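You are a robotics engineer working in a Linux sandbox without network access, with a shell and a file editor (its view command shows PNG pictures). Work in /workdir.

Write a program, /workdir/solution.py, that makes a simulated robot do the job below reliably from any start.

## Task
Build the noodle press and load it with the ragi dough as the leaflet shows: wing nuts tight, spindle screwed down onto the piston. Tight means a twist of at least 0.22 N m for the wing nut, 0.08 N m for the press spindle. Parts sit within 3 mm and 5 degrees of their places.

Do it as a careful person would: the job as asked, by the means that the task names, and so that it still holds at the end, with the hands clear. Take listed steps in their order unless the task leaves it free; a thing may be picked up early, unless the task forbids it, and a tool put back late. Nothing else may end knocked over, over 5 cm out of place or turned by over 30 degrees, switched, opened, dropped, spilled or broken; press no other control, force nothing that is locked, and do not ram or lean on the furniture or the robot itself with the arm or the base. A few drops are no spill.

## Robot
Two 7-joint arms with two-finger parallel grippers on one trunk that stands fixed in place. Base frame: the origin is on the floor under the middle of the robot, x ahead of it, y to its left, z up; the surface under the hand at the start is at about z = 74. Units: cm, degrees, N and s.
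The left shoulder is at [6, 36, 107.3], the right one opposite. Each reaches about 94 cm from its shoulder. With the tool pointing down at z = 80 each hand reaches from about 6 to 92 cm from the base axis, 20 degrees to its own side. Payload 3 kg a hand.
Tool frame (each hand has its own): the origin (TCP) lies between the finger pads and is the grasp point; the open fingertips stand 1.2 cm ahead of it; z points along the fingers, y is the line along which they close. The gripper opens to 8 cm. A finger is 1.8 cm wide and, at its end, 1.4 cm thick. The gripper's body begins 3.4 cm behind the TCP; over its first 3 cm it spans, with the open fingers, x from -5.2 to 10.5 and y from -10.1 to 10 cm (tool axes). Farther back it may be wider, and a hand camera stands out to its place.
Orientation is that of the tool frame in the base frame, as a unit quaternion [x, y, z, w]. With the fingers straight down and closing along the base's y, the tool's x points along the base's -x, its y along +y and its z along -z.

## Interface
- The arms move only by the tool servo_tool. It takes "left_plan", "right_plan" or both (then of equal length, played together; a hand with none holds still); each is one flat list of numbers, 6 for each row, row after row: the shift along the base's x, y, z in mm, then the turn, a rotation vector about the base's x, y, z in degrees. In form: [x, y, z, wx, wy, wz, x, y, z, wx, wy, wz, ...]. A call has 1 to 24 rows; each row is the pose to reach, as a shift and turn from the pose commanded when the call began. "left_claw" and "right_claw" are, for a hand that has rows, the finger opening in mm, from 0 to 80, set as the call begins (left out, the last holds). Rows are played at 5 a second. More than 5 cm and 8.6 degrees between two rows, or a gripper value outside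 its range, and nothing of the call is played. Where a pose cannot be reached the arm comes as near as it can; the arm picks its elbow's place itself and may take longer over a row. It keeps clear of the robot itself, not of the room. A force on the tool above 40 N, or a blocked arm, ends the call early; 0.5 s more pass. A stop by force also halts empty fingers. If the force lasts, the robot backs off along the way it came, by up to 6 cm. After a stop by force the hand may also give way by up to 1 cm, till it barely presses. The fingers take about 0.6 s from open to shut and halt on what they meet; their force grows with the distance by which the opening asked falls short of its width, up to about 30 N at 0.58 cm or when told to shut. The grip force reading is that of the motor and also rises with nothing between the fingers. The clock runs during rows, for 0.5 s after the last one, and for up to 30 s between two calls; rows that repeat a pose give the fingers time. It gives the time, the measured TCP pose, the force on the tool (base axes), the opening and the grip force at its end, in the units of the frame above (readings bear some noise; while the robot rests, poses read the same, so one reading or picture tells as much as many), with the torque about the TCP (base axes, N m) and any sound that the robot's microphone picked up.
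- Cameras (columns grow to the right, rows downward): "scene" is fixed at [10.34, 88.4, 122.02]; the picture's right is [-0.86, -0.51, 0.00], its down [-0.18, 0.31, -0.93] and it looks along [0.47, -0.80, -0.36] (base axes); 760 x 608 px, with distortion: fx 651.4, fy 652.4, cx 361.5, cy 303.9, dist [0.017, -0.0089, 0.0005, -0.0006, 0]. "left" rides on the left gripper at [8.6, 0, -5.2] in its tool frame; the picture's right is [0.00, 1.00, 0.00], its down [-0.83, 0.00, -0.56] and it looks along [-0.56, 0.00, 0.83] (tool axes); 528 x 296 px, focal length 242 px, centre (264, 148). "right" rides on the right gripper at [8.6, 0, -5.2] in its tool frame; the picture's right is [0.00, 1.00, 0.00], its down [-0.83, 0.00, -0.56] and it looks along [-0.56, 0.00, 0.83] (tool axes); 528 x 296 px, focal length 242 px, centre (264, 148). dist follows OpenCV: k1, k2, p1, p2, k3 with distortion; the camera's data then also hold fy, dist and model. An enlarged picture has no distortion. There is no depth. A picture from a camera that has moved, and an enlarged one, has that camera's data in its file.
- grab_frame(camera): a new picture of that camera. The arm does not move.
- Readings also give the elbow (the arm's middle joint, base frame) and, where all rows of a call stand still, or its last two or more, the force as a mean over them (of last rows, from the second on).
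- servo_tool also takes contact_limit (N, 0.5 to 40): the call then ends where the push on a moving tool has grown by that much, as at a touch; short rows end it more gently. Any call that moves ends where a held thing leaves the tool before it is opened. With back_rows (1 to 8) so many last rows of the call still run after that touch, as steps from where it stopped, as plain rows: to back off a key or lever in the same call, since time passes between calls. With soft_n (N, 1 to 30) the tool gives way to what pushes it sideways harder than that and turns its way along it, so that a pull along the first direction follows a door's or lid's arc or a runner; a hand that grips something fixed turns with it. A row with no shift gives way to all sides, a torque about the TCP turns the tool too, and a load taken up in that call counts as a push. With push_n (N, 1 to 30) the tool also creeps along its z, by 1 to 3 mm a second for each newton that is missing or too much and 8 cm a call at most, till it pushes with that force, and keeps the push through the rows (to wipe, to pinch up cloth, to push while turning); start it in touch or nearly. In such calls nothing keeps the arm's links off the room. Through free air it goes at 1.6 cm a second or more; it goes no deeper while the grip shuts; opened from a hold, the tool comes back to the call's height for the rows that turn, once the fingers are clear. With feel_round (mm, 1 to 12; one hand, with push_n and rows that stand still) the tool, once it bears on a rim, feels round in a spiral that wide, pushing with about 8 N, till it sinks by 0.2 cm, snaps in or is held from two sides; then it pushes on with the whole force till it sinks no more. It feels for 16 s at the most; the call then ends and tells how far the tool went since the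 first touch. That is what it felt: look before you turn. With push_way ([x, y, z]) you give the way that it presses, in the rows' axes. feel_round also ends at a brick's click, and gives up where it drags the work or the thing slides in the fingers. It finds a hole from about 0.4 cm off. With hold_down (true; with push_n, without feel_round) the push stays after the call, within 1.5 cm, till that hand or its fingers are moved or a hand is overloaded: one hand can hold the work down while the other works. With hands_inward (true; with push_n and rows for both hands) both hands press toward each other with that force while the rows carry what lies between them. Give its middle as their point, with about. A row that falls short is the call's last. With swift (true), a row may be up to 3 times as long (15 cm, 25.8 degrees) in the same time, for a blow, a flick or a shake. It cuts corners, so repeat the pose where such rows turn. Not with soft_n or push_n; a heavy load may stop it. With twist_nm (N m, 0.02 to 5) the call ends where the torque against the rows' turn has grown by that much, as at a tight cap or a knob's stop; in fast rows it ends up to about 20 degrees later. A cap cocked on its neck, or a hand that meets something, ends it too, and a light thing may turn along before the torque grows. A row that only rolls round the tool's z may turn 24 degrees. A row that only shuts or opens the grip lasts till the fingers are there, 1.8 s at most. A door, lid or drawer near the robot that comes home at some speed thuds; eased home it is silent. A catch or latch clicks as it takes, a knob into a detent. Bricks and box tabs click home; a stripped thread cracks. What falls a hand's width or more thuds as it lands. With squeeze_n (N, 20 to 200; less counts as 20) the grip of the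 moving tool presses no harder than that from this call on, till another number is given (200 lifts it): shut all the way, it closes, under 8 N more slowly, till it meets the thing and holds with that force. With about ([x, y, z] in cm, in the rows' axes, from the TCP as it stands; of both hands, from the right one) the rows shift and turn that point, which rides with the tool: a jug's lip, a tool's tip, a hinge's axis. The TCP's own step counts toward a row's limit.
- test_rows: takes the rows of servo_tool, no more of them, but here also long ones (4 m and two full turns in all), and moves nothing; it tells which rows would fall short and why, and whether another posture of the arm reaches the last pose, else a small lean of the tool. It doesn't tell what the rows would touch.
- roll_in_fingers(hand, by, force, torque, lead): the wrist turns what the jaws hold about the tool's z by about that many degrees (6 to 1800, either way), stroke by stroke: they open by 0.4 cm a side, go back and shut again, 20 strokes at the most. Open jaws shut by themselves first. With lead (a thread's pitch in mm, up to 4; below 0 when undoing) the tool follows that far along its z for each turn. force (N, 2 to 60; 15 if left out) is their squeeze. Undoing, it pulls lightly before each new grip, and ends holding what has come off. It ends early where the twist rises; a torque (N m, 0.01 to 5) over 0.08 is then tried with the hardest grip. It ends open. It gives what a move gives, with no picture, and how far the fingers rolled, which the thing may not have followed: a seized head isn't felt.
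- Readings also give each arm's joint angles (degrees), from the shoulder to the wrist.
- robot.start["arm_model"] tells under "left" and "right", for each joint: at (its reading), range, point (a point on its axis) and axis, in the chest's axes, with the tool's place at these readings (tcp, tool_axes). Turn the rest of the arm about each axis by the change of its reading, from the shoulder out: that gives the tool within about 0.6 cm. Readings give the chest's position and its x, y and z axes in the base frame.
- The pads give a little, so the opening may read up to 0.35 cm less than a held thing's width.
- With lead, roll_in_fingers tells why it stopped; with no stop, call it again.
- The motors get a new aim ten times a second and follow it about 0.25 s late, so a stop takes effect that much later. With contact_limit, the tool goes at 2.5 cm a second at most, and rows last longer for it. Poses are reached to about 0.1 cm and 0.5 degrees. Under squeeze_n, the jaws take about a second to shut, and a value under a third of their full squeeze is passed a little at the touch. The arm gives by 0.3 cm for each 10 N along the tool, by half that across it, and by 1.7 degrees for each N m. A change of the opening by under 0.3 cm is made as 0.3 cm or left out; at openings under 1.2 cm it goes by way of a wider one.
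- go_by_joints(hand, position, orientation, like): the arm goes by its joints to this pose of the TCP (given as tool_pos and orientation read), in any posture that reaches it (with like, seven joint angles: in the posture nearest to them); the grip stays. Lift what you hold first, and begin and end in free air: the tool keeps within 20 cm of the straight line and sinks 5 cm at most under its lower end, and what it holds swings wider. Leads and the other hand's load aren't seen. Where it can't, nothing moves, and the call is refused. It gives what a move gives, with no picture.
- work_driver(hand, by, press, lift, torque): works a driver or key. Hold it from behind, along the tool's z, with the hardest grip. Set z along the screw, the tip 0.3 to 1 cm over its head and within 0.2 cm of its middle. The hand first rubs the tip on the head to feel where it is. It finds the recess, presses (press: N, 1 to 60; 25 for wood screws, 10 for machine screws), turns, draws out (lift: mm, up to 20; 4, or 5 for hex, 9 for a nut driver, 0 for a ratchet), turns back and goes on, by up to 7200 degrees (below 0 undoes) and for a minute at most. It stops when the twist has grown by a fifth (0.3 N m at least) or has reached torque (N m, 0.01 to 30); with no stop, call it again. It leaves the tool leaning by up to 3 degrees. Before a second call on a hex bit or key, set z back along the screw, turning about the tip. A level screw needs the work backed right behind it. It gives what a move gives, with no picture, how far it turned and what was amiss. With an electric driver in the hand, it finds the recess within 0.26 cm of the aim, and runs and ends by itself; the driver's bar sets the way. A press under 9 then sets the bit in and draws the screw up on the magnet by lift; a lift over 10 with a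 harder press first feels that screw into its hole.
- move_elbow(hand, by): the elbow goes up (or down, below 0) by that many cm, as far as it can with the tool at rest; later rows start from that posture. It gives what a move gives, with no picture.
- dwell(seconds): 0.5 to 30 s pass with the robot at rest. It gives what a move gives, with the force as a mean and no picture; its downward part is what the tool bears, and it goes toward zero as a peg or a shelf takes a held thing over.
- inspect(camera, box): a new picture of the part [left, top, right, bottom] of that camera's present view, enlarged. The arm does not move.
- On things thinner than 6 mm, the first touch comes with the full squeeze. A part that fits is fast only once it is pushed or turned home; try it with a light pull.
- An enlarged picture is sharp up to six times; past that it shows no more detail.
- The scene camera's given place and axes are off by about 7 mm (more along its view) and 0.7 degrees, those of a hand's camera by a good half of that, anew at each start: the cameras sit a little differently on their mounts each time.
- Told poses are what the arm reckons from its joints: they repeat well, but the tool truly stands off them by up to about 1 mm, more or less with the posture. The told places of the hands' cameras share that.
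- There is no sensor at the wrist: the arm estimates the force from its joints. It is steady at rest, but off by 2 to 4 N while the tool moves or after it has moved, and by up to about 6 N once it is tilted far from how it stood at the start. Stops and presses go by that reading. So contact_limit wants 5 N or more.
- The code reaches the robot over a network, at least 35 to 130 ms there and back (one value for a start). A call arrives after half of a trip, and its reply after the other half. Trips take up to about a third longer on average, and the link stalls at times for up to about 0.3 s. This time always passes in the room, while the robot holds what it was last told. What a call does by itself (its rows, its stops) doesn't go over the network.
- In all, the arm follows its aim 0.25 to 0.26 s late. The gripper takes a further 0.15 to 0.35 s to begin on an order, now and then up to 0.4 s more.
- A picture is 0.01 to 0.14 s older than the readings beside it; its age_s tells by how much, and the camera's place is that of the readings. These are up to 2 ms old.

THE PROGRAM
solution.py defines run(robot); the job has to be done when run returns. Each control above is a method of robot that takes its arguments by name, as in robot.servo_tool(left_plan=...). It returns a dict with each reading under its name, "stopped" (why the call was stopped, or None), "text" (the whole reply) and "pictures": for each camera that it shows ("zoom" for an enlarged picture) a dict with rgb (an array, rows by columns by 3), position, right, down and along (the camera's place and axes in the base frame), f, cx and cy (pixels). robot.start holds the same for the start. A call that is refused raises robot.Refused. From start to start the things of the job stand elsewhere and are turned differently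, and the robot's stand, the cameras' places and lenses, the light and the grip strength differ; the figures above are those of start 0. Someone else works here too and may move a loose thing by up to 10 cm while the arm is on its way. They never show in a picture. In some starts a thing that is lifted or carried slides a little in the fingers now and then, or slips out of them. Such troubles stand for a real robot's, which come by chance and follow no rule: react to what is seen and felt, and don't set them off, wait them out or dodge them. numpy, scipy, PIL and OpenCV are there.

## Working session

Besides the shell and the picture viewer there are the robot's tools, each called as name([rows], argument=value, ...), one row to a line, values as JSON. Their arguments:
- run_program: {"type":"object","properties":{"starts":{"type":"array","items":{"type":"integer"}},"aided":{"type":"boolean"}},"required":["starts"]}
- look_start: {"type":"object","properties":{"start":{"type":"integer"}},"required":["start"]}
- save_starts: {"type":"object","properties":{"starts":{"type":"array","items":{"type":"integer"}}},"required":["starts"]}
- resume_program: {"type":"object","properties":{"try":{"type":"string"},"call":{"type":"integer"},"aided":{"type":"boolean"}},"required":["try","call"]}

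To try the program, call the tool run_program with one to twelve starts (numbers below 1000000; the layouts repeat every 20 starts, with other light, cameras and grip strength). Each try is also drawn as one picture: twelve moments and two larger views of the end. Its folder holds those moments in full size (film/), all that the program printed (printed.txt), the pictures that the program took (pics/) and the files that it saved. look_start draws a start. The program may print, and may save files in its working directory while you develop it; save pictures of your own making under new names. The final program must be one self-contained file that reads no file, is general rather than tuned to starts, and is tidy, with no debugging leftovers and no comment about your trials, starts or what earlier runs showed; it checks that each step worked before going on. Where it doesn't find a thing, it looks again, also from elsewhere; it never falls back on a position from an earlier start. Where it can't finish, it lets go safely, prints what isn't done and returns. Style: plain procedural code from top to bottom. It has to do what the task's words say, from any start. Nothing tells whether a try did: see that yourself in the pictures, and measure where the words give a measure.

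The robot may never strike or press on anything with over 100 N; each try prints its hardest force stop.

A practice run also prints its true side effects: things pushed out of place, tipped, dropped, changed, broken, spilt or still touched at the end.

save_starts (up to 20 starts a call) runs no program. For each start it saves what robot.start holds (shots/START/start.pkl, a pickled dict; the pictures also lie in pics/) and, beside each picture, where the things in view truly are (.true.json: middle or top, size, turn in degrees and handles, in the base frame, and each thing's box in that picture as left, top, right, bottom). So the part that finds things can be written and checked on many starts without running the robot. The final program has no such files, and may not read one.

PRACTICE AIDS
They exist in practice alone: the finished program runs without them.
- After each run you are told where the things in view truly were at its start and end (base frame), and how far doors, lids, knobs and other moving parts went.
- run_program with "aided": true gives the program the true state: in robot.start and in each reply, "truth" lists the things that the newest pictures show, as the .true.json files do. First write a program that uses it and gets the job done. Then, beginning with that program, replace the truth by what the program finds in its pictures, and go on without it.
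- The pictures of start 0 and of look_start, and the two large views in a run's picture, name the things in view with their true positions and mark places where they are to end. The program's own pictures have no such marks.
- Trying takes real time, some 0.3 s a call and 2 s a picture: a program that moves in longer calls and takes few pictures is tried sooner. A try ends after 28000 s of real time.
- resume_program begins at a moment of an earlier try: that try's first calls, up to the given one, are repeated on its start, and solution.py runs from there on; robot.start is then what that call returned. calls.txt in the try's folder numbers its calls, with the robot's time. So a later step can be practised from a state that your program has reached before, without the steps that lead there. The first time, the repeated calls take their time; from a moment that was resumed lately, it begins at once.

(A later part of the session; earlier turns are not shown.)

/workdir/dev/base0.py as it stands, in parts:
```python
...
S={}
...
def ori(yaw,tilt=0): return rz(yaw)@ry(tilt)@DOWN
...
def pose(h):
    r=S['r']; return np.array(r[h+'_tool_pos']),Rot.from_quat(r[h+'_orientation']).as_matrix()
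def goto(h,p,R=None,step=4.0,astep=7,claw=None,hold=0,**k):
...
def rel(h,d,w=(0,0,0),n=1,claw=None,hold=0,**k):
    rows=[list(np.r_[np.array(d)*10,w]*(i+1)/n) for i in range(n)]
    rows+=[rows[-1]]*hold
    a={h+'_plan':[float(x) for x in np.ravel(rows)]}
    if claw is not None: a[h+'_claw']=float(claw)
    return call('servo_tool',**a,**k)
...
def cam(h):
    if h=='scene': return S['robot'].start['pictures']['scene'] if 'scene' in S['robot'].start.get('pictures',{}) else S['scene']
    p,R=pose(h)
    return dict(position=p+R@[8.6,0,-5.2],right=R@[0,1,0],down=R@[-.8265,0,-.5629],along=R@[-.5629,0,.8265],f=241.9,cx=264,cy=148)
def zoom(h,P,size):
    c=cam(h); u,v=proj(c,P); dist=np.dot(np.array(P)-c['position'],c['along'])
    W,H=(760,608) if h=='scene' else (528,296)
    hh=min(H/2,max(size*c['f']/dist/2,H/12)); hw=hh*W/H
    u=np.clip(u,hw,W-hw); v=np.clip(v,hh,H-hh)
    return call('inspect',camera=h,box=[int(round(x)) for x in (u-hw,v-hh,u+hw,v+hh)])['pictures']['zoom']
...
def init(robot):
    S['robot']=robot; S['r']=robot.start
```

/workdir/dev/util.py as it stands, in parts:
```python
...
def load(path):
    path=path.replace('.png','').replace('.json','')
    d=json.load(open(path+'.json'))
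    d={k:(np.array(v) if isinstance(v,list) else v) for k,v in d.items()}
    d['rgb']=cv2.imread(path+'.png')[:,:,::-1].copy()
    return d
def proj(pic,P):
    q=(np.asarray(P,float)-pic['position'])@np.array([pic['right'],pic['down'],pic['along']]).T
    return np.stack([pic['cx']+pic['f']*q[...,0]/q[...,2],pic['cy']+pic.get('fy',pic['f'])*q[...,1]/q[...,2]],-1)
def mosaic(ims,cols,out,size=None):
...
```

View /tmp/a.png

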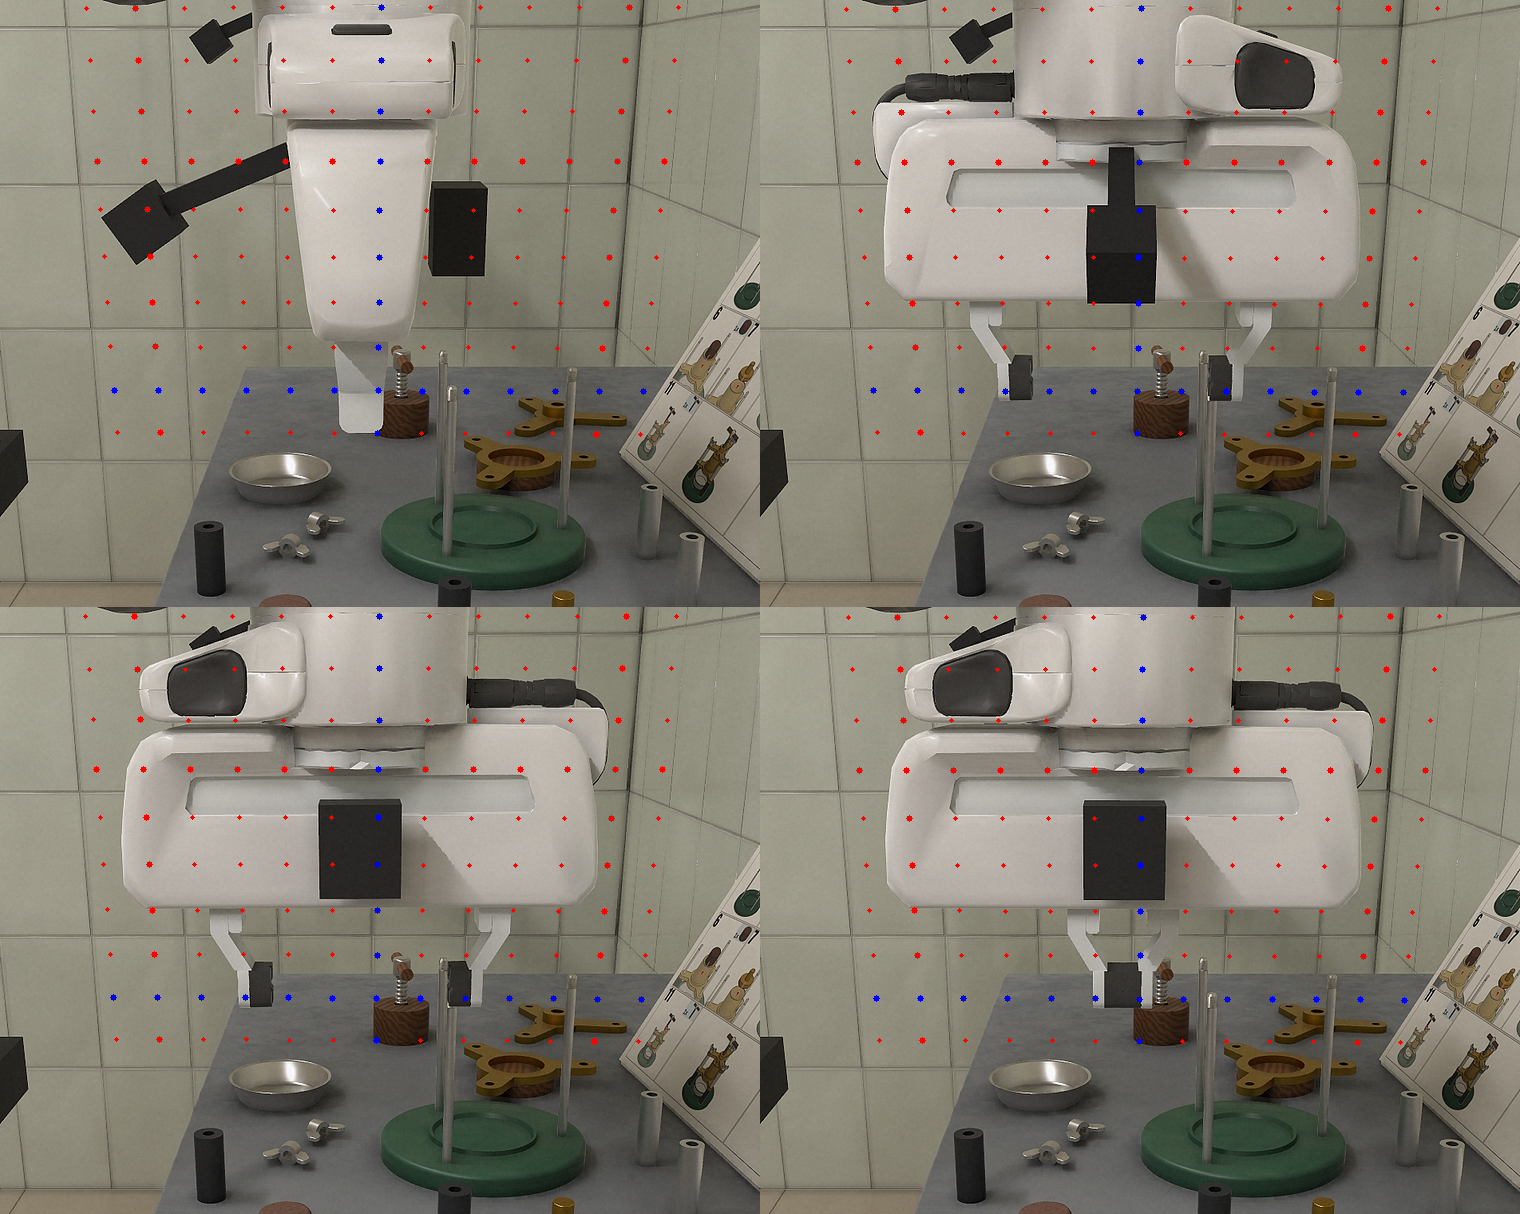

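View /tmp/b.png

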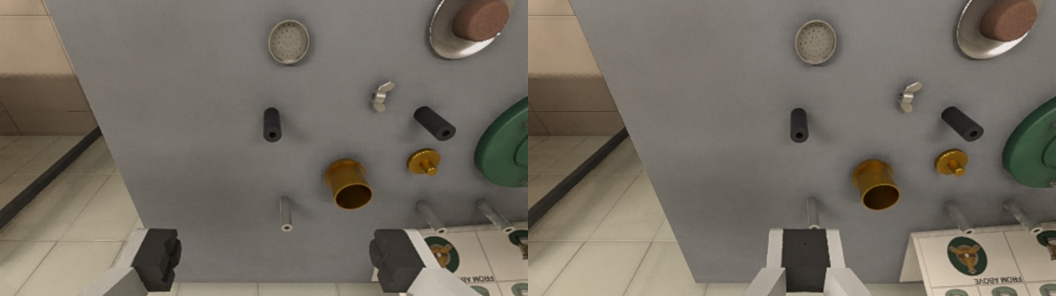

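```bash
cd /workdir && cat > dev/e2.py <<'E'
def look(h,P,yaw,dist,size,tilt=0,name=''):
    R=ori(yaw,tilt); P=np.array(P,float)
    al=R@[-.5629,0,.8265]
    p=P-al*dist-R@[8.6,0,-5.2]
    if p[2]<93:
        dist+=(93-p[2])/-al[2]; p=P-al*dist-R@[8.6,0,-5.2]
    goto(h,p,R,hold=1,claw=80)
    pic=zoom(h,P,size)
    S['D'].append((name,h,P,pic,dict((k,v) for k,v in S['r'].items() if k.startswith(h))))
def run(robot):
    init(robot); S['D']=[]
    T=robot.start['truth']
    g=lambda n,i=0:np.array([t for t in T if t['name']==n][i]['centre'])
    goto('left',[45,45,105],ori(0))
    for n,i,sz in (('press barrel',0,10),('noodle die',0,6),('ragi dough',0,11),('brass piston',0,7),('black press leg',1,8),('steel press sleeve',1,8),('wing nut',1,5)):
        for yaw,tilt in ((0,0),(70,-15),(-60,33)):
            look('right',g(n,i),yaw,20,sz,tilt,n)
    for yaw,tilt in ((0,0),(70,-15),(-50,15),(40,33)):
        look('right',g('press base'),yaw,30,26,tilt,'base')
        b=g('press base')
    goto('right',[45,-35,105],ori(0))
    for n,i,sz in (('steel noodle dish',0,12),('barrel cradle',0,16),('head plate',0,16)):
        for yaw,tilt in ((0,0),(50,-15),(-60,33)):
            look('left',g(n,i),yaw,20,sz,tilt,n)
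    for yaw,tilt in ((0,0),(50,-15),(-60,33),(-90,0)):
        look('left',[54,49,80],yaw,25,20,tilt,'spindle')
    pickle.dump(S['D'],open('D.pkl','wb'))
E
cat dev/base0.py dev/e2.py > solution.py
```

```text
(no output)
```

run_program(starts=[7], aided=true)

```text
start 7: the program ran to its end; ended at 131 s after 78 calls; force stops 0; side effects: none; picture: runs/006_start7/film.png
truly, at the start (base frame, cm): press base middle [65.6, 15.7, 82.0], turned -91.0 degrees; steel noodle dish middle [47.3, 29.6, 75.2], turned 160.0 degrees; barrel cradle middle [72.5, 33.6, 75.8], turned -89.0 degrees; head plate middle [80.0, 53.3, 75.0], turned -100.0 degrees; press barrel middle [72.1, -12.6, 77.0], turned -139.0 degrees; noodle die middle [52.1, -22.8, 74.6], turned 100.0 degrees; ragi dough middle [49.8, -2.7, 75.9], turned -77.0 degrees; brass piston middle [69.8, -0.5, 75.6], turned -20.0 degrees; black press leg middle [43.2, 6.9, 76.7], turned -44.0 degrees; steel press sleeve middle [79.3, 13.8, 77.1], turned 37.0 degrees; black press leg middle [61.8, -24.6, 76.7], turned -165.0 degrees; steel press sleeve middle [78.9, -21.9, 77.1], turned -62.0 degrees; black press leg middle [61.6, -3.4, 76.7], turned 56.0 degrees; steel press sleeve middle [79.7, 3.2, 77.1], turned -42.0 degrees; wing nut middle [51.7, 18.8, 74.9], turned 47.0 degrees; wing nut middle [58.8, -10.2, 74.9], turned 175.0 degrees
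truly, at the end (base frame, cm): press base middle [65.6, 15.7, 82.0], turned -91.0 degrees; steel noodle dish middle [47.3, 29.6, 75.2], turned 160.0 degrees; barrel cradle middle [72.5, 33.6, 75.8], turned -89.0 degrees; head plate middle [80.0, 53.3, 75.0], turned -100.0 degrees; press barrel middle [72.1, -12.6, 77.0], turned -139.0 degrees; noodle die middle [52.1, -22.8, 74.6], turned 100.0 degrees; ragi dough middle [49.8, -2.7, 75.9], turned -77.0 degrees; brass piston middle [69.8, -0.5, 75.6], turned -20.0 degrees; black press leg middle [43.2, 6.9, 76.7], turned -44.0 degrees; steel press sleeve middle [79.3, 13.8, 77.1], turned 37.0 degrees; black press leg middle [61.8, -24.6, 76.7], turned -165.0 degrees; steel press sleeve middle [78.9, -21.9, 77.1], turned -62.0 degrees; black press leg middle [61.6, -3.4, 76.7], turned 56.0 degrees; steel press sleeve middle [79.7, 3.2, 77.1], turned -42.0 degrees; wing nut middle [51.7, 18.8, 74.9], turned 47.0 degrees; wing nut middle [58.8, -10.2, 74.9], turned 175.0 degrees
```

```bash
cd /workdir; cat runs/006*/printed.txt; cat > dev/v2.py <<'E'
import sys,pickle; sys.path.insert(0,'dev')
from util import *
D=pickle.load(open('runs/006_start7/D.pkl','rb'))
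mosaic([d[3]['rgb'][::-1,::-1,::-1] for d in D[:21]],3,'/tmp/a.png')
mosaic([d[3]['rgb'][::-1,::-1,::-1] for d in D[21:]],3,'/tmp/b.png')
E
python3 dev/v2.py
```

```text
(no output)
```

View /tmp/a.png

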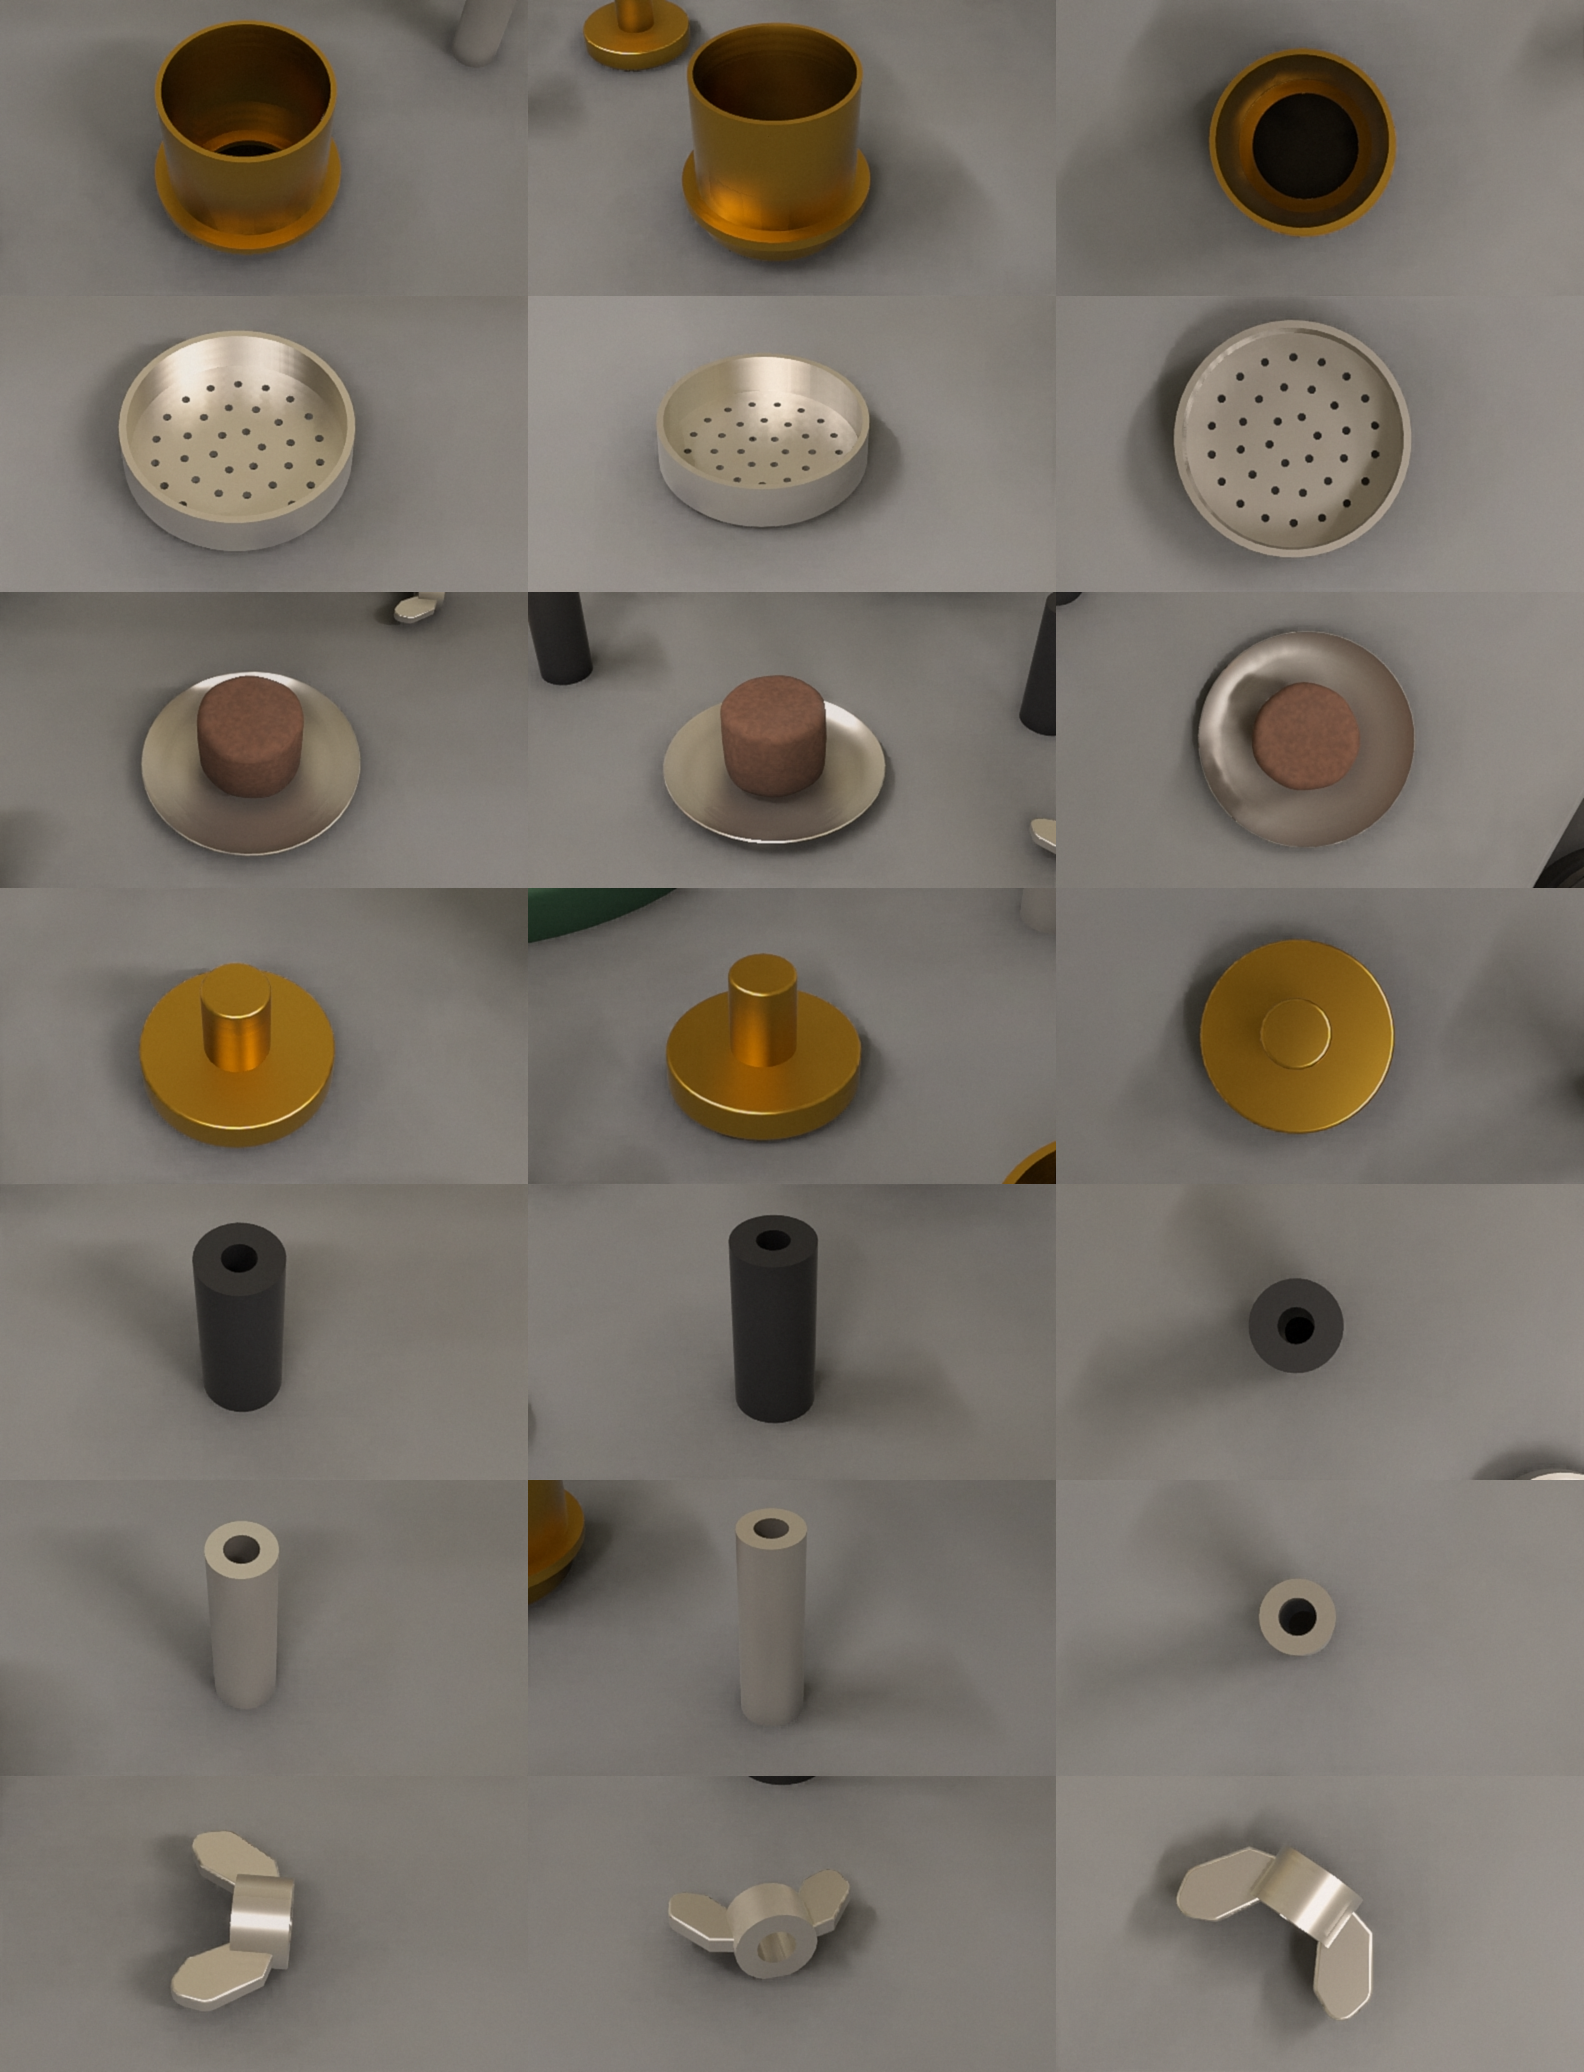

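View /tmp/b.png

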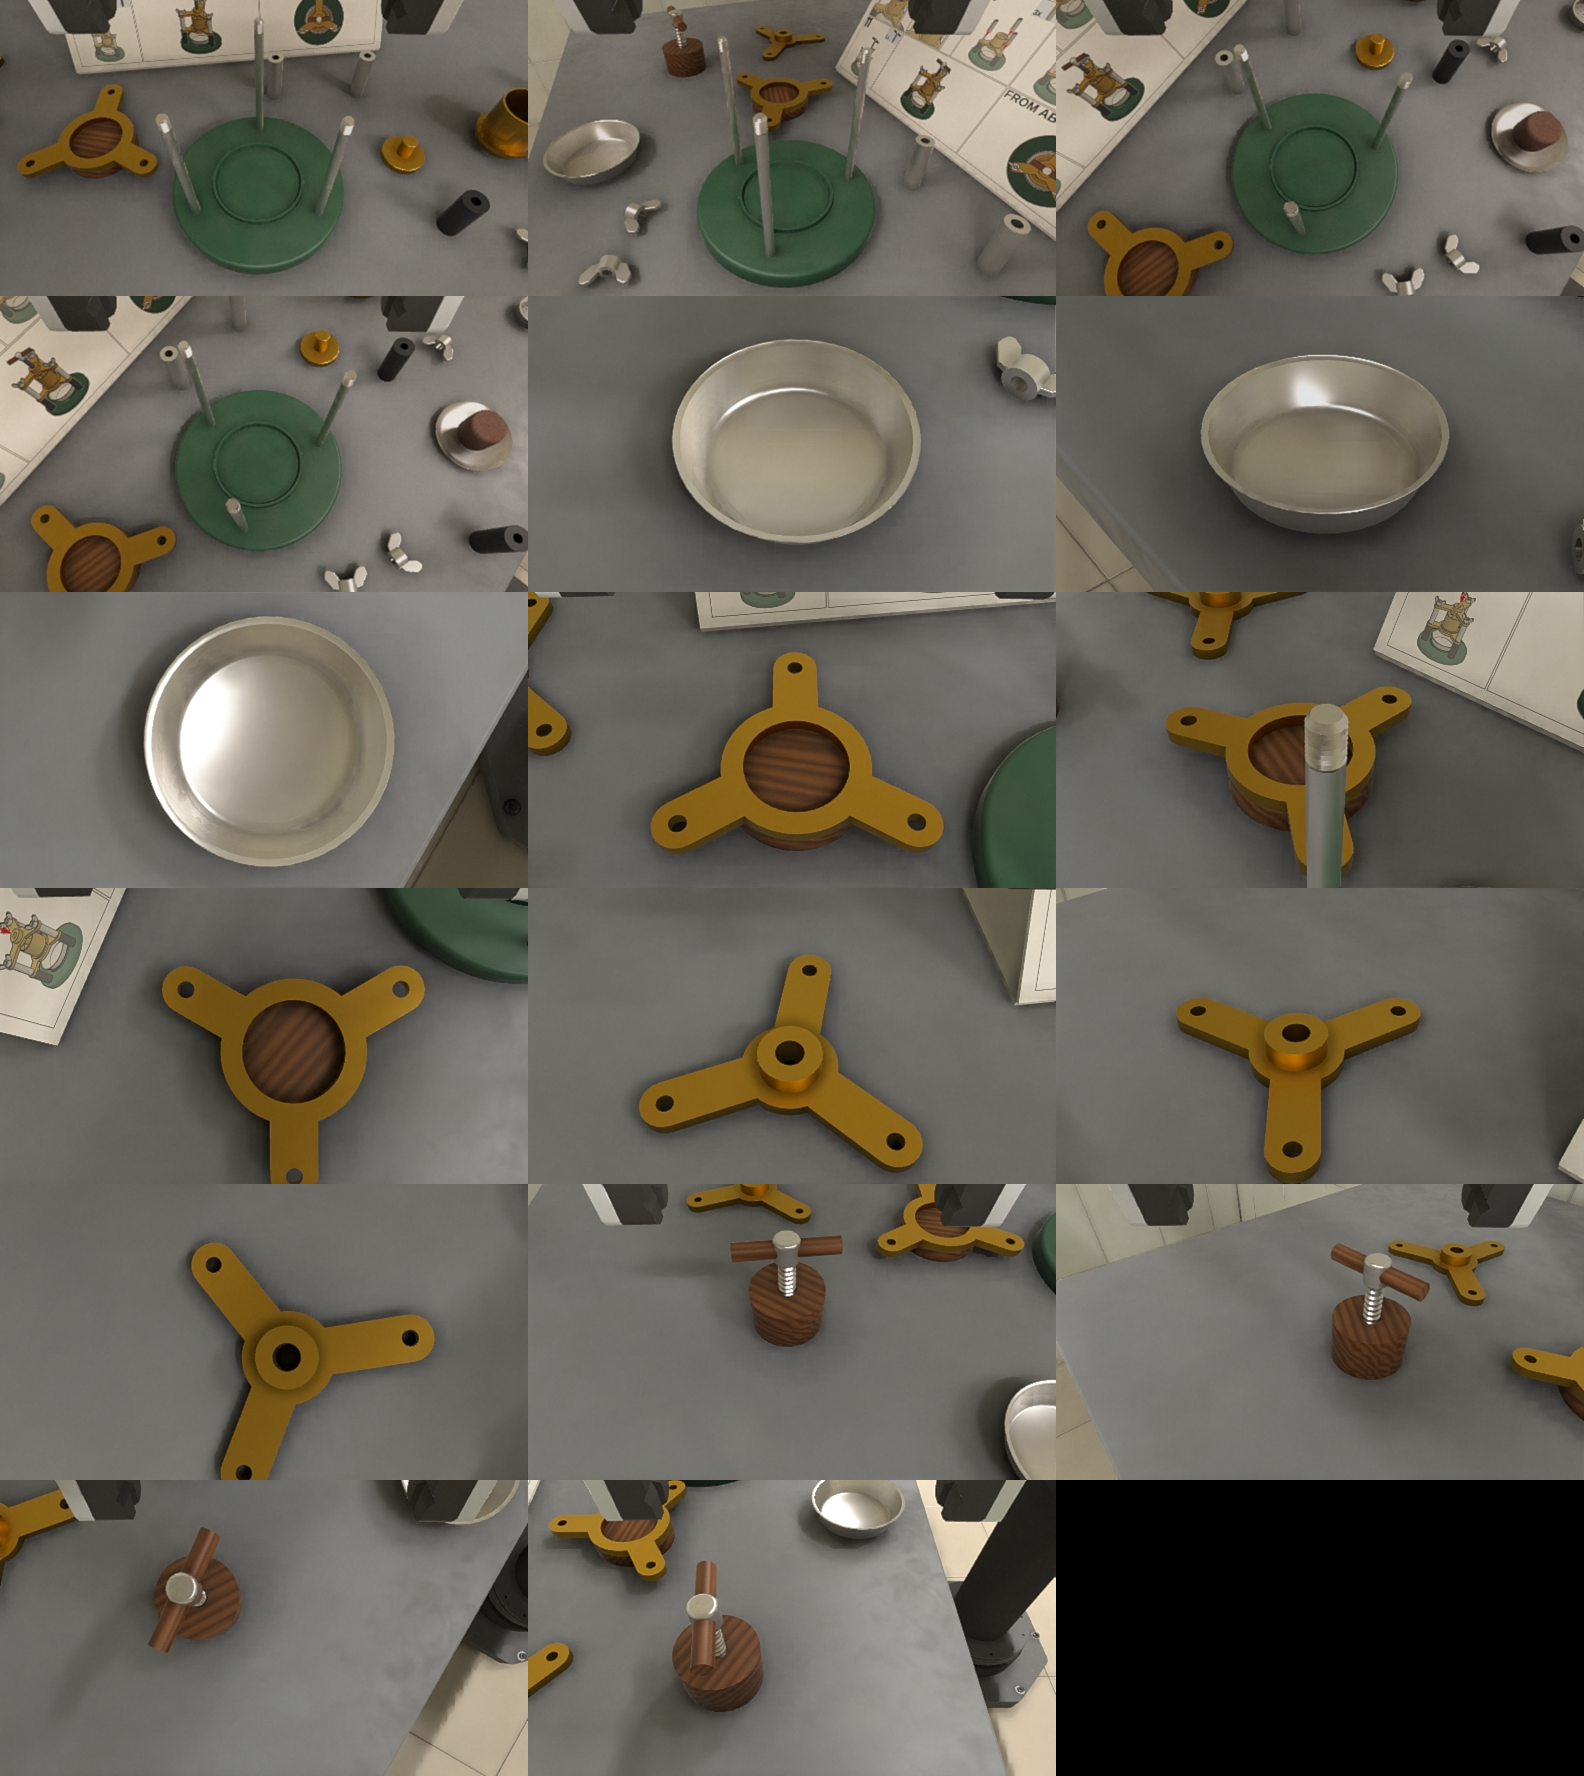

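```bash
cd /workdir; cat > dev/fit0.py <<'E'
import sys,pickle; sys.path.insert(0,'dev')
from util import *
from scipy.optimize import least_squares
from scipy.ndimage import map_coordinates
def circle(c,r,n=60,a0=0,a1=360):
    a=np.radians(np.linspace(a0,a1,n,endpoint=False)+(a1-a0)/n/2)
    return np.c_[c[0]+r*np.cos(a),c[1]+r*np.sin(a),np.full(n,c[2])],np.c_[-np.sin(a),np.cos(a),np.zeros(n)]
def near(c,r,cam,n=30,half=70):
    a=np.degrees(np.arctan2(cam[1]-c[1],cam[0]-c[0])); return circle(c,r,n,a-half,a+half)
def line(p,q,n=12):
    t=(np.arange(n)[:,None]+.5)/n; p=np.array(p,float);q=np.array(q,float)
    return p+(q-p)*t,np.tile((q-p)/np.linalg.norm(q-p),(n,1))
def sides(c,r,z0,z1,cam,n=12):
    d=cam[:2]-c[:2]; a=np.arctan2(d[1],d[0]); b=np.arccos(min(1,r/np.linalg.norm(d)))
    return [line([c[0]+r*np.cos(a+s*b),c[1]+r*np.sin(a+s*b),z0],[c[0]+r*np.cos(a+s*b),c[1]+r*np.sin(a+s*b),z1],n) for s in(1,-1)]
def cat(L): return np.vstack([l[0] for l in L]),np.vstack([l[1] for l in L])
def corrected(pic,c):
    A=np.array([pic['right'],pic['down'],pic['along']]).T
    q=dict(pic); q['position']=pic['position']+A@c[:3]
    B=A@Rot.from_rotvec(c[3:],degrees=True).as_matrix()
    q['right'],q['down'],q['along']=B.T
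    return q
def prep(pic,s=1.0):
    if 'g' not in pic: pic['g']=cv2.GaussianBlur(np.log(pic['rgb'].astype(np.float32)+25),(0,0),s)
def search(pic,P,T,L):
    uv=proj(pic,P); t=proj(pic,P+T*.01)-uv; t/=np.linalg.norm(t,axis=1)[:,None]+1e-12; n=np.c_[-t[:,1],t[:,0]]
    s=np.arange(-L-1,L+1.01,.5)
    prof=0
    for k in(-1.5,0,1.5):
        xy=(uv[:,None]+n[:,None]*s[None,:,None]+t[:,None]*k-.5).astype(np.float32)
        prof=prof+cv2.remap(pic['g'],xy[...,0],xy[...,1],cv2.INTER_LINEAR,borderMode=cv2.BORDER_REPLICATE)/3
    g=np.linalg.norm(prof[:,2:]-prof[:,:-2],axis=2); s=s[1:-1]
    pk=(g[:,1:-1]>=g[:,2:])&(g[:,1:-1]>g[:,:-2])
    sc=np.where(pk,np.sqrt(g[:,1:-1])*np.exp(-.5*(s[1:-1]/(L*.7))**2),0)
    i=sc.argmax(1)+1; r=np.arange(len(i))
    a,b,c=g[r,i-1],g[r,i],g[r,i+1]
    off=s[i]+.25*(a-c)/np.minimum(a-2*b+c,-1e-9)
    H,W=pic['g'].shape[:2]
    ok=(sc.max(1)>0)&(b>.02)&(uv[:,0]>2)&(uv[:,0]<W-2)&(uv[:,1]>2)&(uv[:,1]<H-2)
    return uv+n*off[:,None],n,ok
def shift(pic,P,T,L):
    uv=proj(pic,P); t=proj(pic,P+T*.01)-uv; t/=np.linalg.norm(t,axis=1)[:,None]+1e-12; n=np.c_[-t[:,1],t[:,0]]
    g=cv2.GaussianBlur(pic['g'],(0,0),1.0); gx=cv2.Sobel(g,-1,1,0)/8; gy=cv2.Sobel(g,-1,0,1)/8
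    d=np.mgrid[-L:L+1,-L:L+1].reshape(2,-1).T
    xy=(uv[None]+d[:,None]-.5).astype(np.float32)
    a=cv2.remap(gx,xy[...,0],xy[...,1],cv2.INTER_LINEAR)*n[None,:,0,None]+cv2.remap(gy,xy[...,0],xy[...,1],cv2.INTER_LINEAR)*n[None,:,1,None]
    sc=np.sqrt(np.minimum(np.linalg.norm(a,axis=2),.15)).mean(1)
    return d[sc.argmax()]
def draw(pic,P,col=(0,0,255)):
    im=cv2.resize(pic['rgb'][:,:,::-1],None,fx=1,fy=1).copy()
    for u in proj(pic,P): cv2.circle(im,(int((u[0]-.5)*16),int((u[1]-.5)*16)),8,col,-1,cv2.LINE_AA,4)
    return im
E
cat > dev/cal1.py <<'E'
from fit0 import *
D=pickle.load(open('runs/006_start7/D.pkl','rb'))
def m_barrel(p,c):
    x,y,z,ro,ri,rf,zf=p; return cat([circle([x,y,z],ro),circle([x,y,z],ri)]+([near([x,y,zf],rf,c)] if np.hypot(*(c[:2]-p[:2]))>6 else []))
def m_die(p,c):
    x,y,z,ro,ri,z0=p; return cat([circle([x,y,z],ro),circle([x,y,z],ri)]+([near([x,y,z0],ro,c)] if np.hypot(*(c[:2]-p[:2]))>6 else []))
def m_tube(p,c):
    x,y,z,ro,ri,z0=p; return cat([circle([x,y,z],ro),circle([x,y,z],ri,30)]+([near([x,y,z0],ro,c,15)]+sides(p,ro,z0,z,c) if np.hypot(*(c[:2]-p[:2]))>6 else []))
def m_piston(p,c):
    x,y,z,ro,ri,z0,z1=p; return cat([circle([x,y,z],ri,30),circle([x,y,z1],ro)]+([near([x,y,z0],ro,c,25)]+sides(p,ri,z1,z,c,6) if np.hypot(*(c[:2]-p[:2]))>6 else []))
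def m_dough(p,c):
    x,y,z,ro,xs,ys,zs,rs=p; return cat([circle([xs,ys,zs],rs),near([x,y,z],ro,2*p[:3]-c,30,80)])
M={'press barrel':(m_barrel,[80,2.65,2.45,3.1,75.6]),'noodle die':(m_die,[75.2,2.3,2.15,74]),'black press leg':(m_tube,[79.5,1.1,.44,74]),'steel press sleeve':(m_tube,[80.2,.85,.44,74]),'brass piston':(m_piston,[77.2,2.35,.75,74,74.9]),'ragi dough':(m_dough,[77.4,1.9,49.8,-2.7,74.7,4.3])}
def solve(D,M,c0=np.zeros(6),free=True,L0=22):
    D=[d for d in D if d[0] in M]
    names=list(M); par={n:np.r_[[d for d in D if d[0]==n][0][2][:2],M[n][1]] for n in names}
    x=np.concatenate([c0]+[par[n] for n in names]); idx={}; k=6
    for n in names: idx[n]=slice(k,k+len(par[n])); k+=len(par[n])
    for d in D: prep(d[3])
    for it,L in enumerate((6,6,4,4,3,3,2,2)):
        obs=[]
        for n,h,_,pic,_ in D:
            q=corrected(pic,x[:6]); P,T=M[n][0](x[idx[n]],q['position'])
            if it<2:
                s=shift(q,P,T,L0 if it==0 else 6); q['cx']+=s[0]; q['cy']+=s[1]
            obs.append(search(q,P,T,L))
        def res(x,split=False):
            out=[]
            for (n,h,_,pic,_),(e,nn,ok) in zip(D,obs):
                q=corrected(pic,x[:6]); P,T=M[n][0](x[idx[n]],q['position'])
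                out.append((((proj(q,P)-e)*nn).sum(1))[ok])
            if split: return out
            return np.concatenate(out+[(x[:6]-c0)*(.5 if free else 1000)])
        x=least_squares(res,x,loss='soft_l1' if it<4 else 'cauchy',f_scale=.5,max_nfev=15).x
    print('cam',x[:6]); print(np.array([np.median(np.abs(r)) for r in res(x,True)]))
    for n in names: print(n,x[idx[n]])
    return x,[draw(corrected(pic,x[:6]),M[n][0](x[idx[n]],corrected(pic,x[:6])['position'])[0])[::-1,::-1] for n,h,_,pic,_ in D]
if __name__=='__main__':
    x,ims=solve(D,M); mosaic(ims,3,'/tmp/a.png')
E
time python3 dev/cal1.py
```

```text
Traceback (most recent call last):
  File "/workdir/dev/cal1.py", line 39, in <module>
    x,ims=solve(D,M); mosaic(ims,3,'/tmp/a.png')
          ~~~~~^^^^^
  File "/workdir/dev/cal1.py", line 34, in solve
    x=least_squares(res,x,loss='soft_l1' if it<4 else 'cauchy',f_scale=.5,max_nfev=15).x
      ~~~~~~~~~~~~~^^^^^^^^^^^^^^^^^^^^^^^^^^^^^^^^^^^^^^^^^^^^^^^^^^^^^^^^^^^^^^^^^^^
  File "/workdir/dev/cal1.py", line 31, in res
    out.append((((proj(q,P)-e)*nn).sum(1))[ok])
                  ~~~~~~~~~^~
ValueError: operands could not be broadcast together with shapes (150,2) (120,2) 

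real	0m0.916s
user	0m0.880s
sys	0m0.225s
```

View /tmp/a.png

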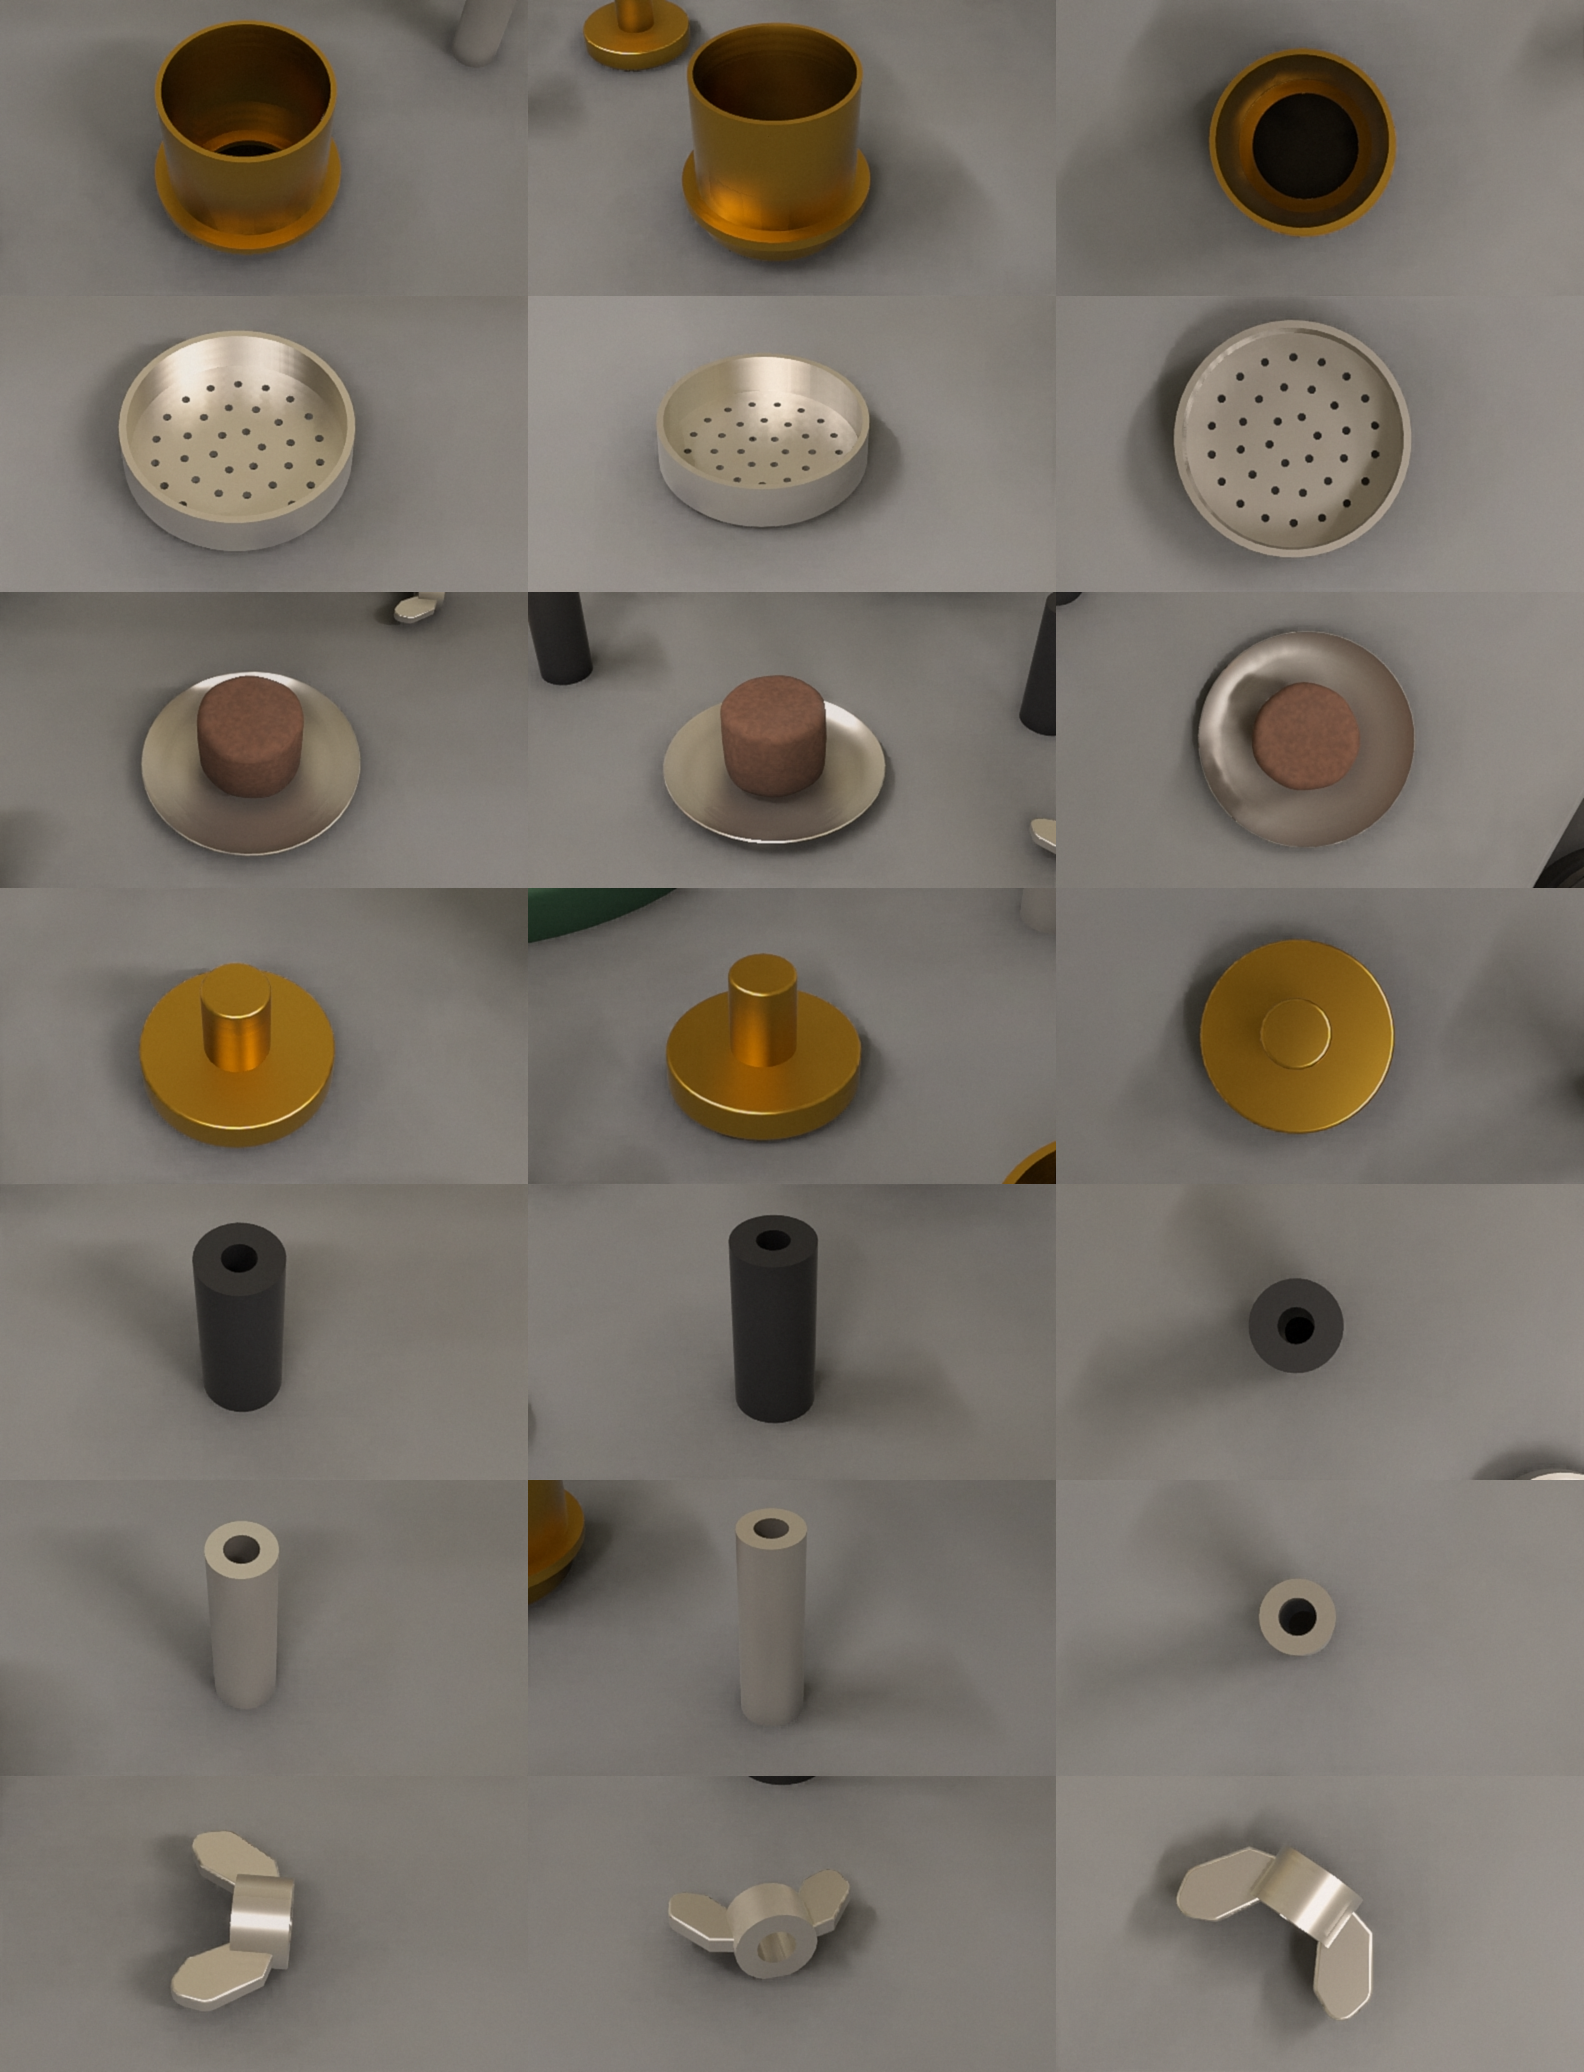

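```bash
cd /workdir; sed -i 's/if np.hypot(\*(c\[:2\]-p\[:2\]))>6 else/if SIDE[0] else/' dev/cal1.py
python3 - <<'E'
s=open('/workdir/dev/cal1.py').read()
s=s.replace("def m_barrel","SIDE=[1]\ndef corr(pic,c):\n    SIDE[0]=pic['along'][2]>-.95\n    return corrected(pic,c)\ndef m_barrel",1).replace("q=corrected(","q=corr(").replace("draw(corrected(","draw(corr(").replace("x[idx[n]],corrected(","x[idx[n]],corr(")
s=s.replace("mosaic(ims,3,'/tmp/a.png')","mosaic([i[:,100:-100] for i in ims],6,'/tmp/a.png')")
open('/workdir/dev/cal1.py','w').write(s)
E
time python3 dev/cal1.py
```

```text
cam [-0.624 -0.165 -0.578 -0.241  0.142 -0.542]
[0.241 0.492 0.148 0.365 0.219 0.534 0.752 0.319 0.389 0.599 0.276 0.786 0.3   0.178 0.562 0.407 0.254 1.306]
press barrel [ 72.09  -12.583  80.213   2.629   2.629   3.307  75.679]
noodle die [ 52.035 -22.75   75.355   2.391   2.239  74.281]
black press leg [ 61.808 -24.529  79.699   1.167   0.448  74.081]
steel press sleeve [ 78.862 -21.875  80.42    0.921   0.45   74.04 ]
brass piston [69.659 -0.414 77.386  2.371  0.798 74.324 75.133]
ragi dough [49.683 -2.756 77.518  1.877 49.738 -2.661 74.728  4.297]
real	0m8.445s
user	0m15.629s
sys	0m0.132s
```

```bash
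cd /workdir && cat > dev/e3.py <<'E'
def look(h,P,yaw,dist,size,tilt=0,name='',minz=93):
    R=ori(yaw,tilt); P=np.array(P,float)
    al=R@[-.5629,0,.8265]
    p=P-al*dist-R@[8.6,0,-5.2]
    if p[2]<minz:
        dist+=(minz-p[2])/-al[2]; p=P-al*dist-R@[8.6,0,-5.2]
    goto(h,p,R,hold=1,claw=80)
    snap(h,P,size,name)
def snap(h,P,size,name):
    pic=zoom(h,P,size)
    S['D'].append((name,h,np.array(P),pic,dict((k,v) for k,v in S['r'].items() if k.startswith(h))))
def run(robot):
    init(robot); S['D']=[]
    T=robot.start['truth']
    g=lambda n,i=0:np.array([t for t in T if t['name']==n][i]['centre'])
    b=g('press base')
    for h,o,sg in (('right','left',1),('left','right',-1)):
        goto(o,[45,45*sg,105],ori(0))
        for yaw,tilt,dist in ((0,0,30),(70,-15,32),(-40,10,30),(30,33,28),(100,5,26),(0,-15,38)):
            look(h,[b[0],b[1],84],yaw*sg,dist,24,tilt,'base')
            snap(h,[b[0],b[1],75.5],19,'disc')
            for a in (0,120,240):
                snap(h,[b[0]+7.2*np.cos(np.radians(a)),b[1]+7.2*np.sin(np.radians(a)),89.4],3,'rod%d'%a)
        goto(h,[45,-30*sg,105],ori(0,35),hold=2)
        for c in (80,40,0):
            rel(h,[0,0,0],claw=c,hold=5)
            p,R=pose(h)
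            for s in ((1,-1) if c else (0,)):
                snap(h,p+R@[0,s*(c/20+.7),0],3,'finger')
    pickle.dump(S['D'],open('D.pkl','wb'))
E
cat dev/base0.py dev/e3.py > solution.py
```

```text
(no output)
```

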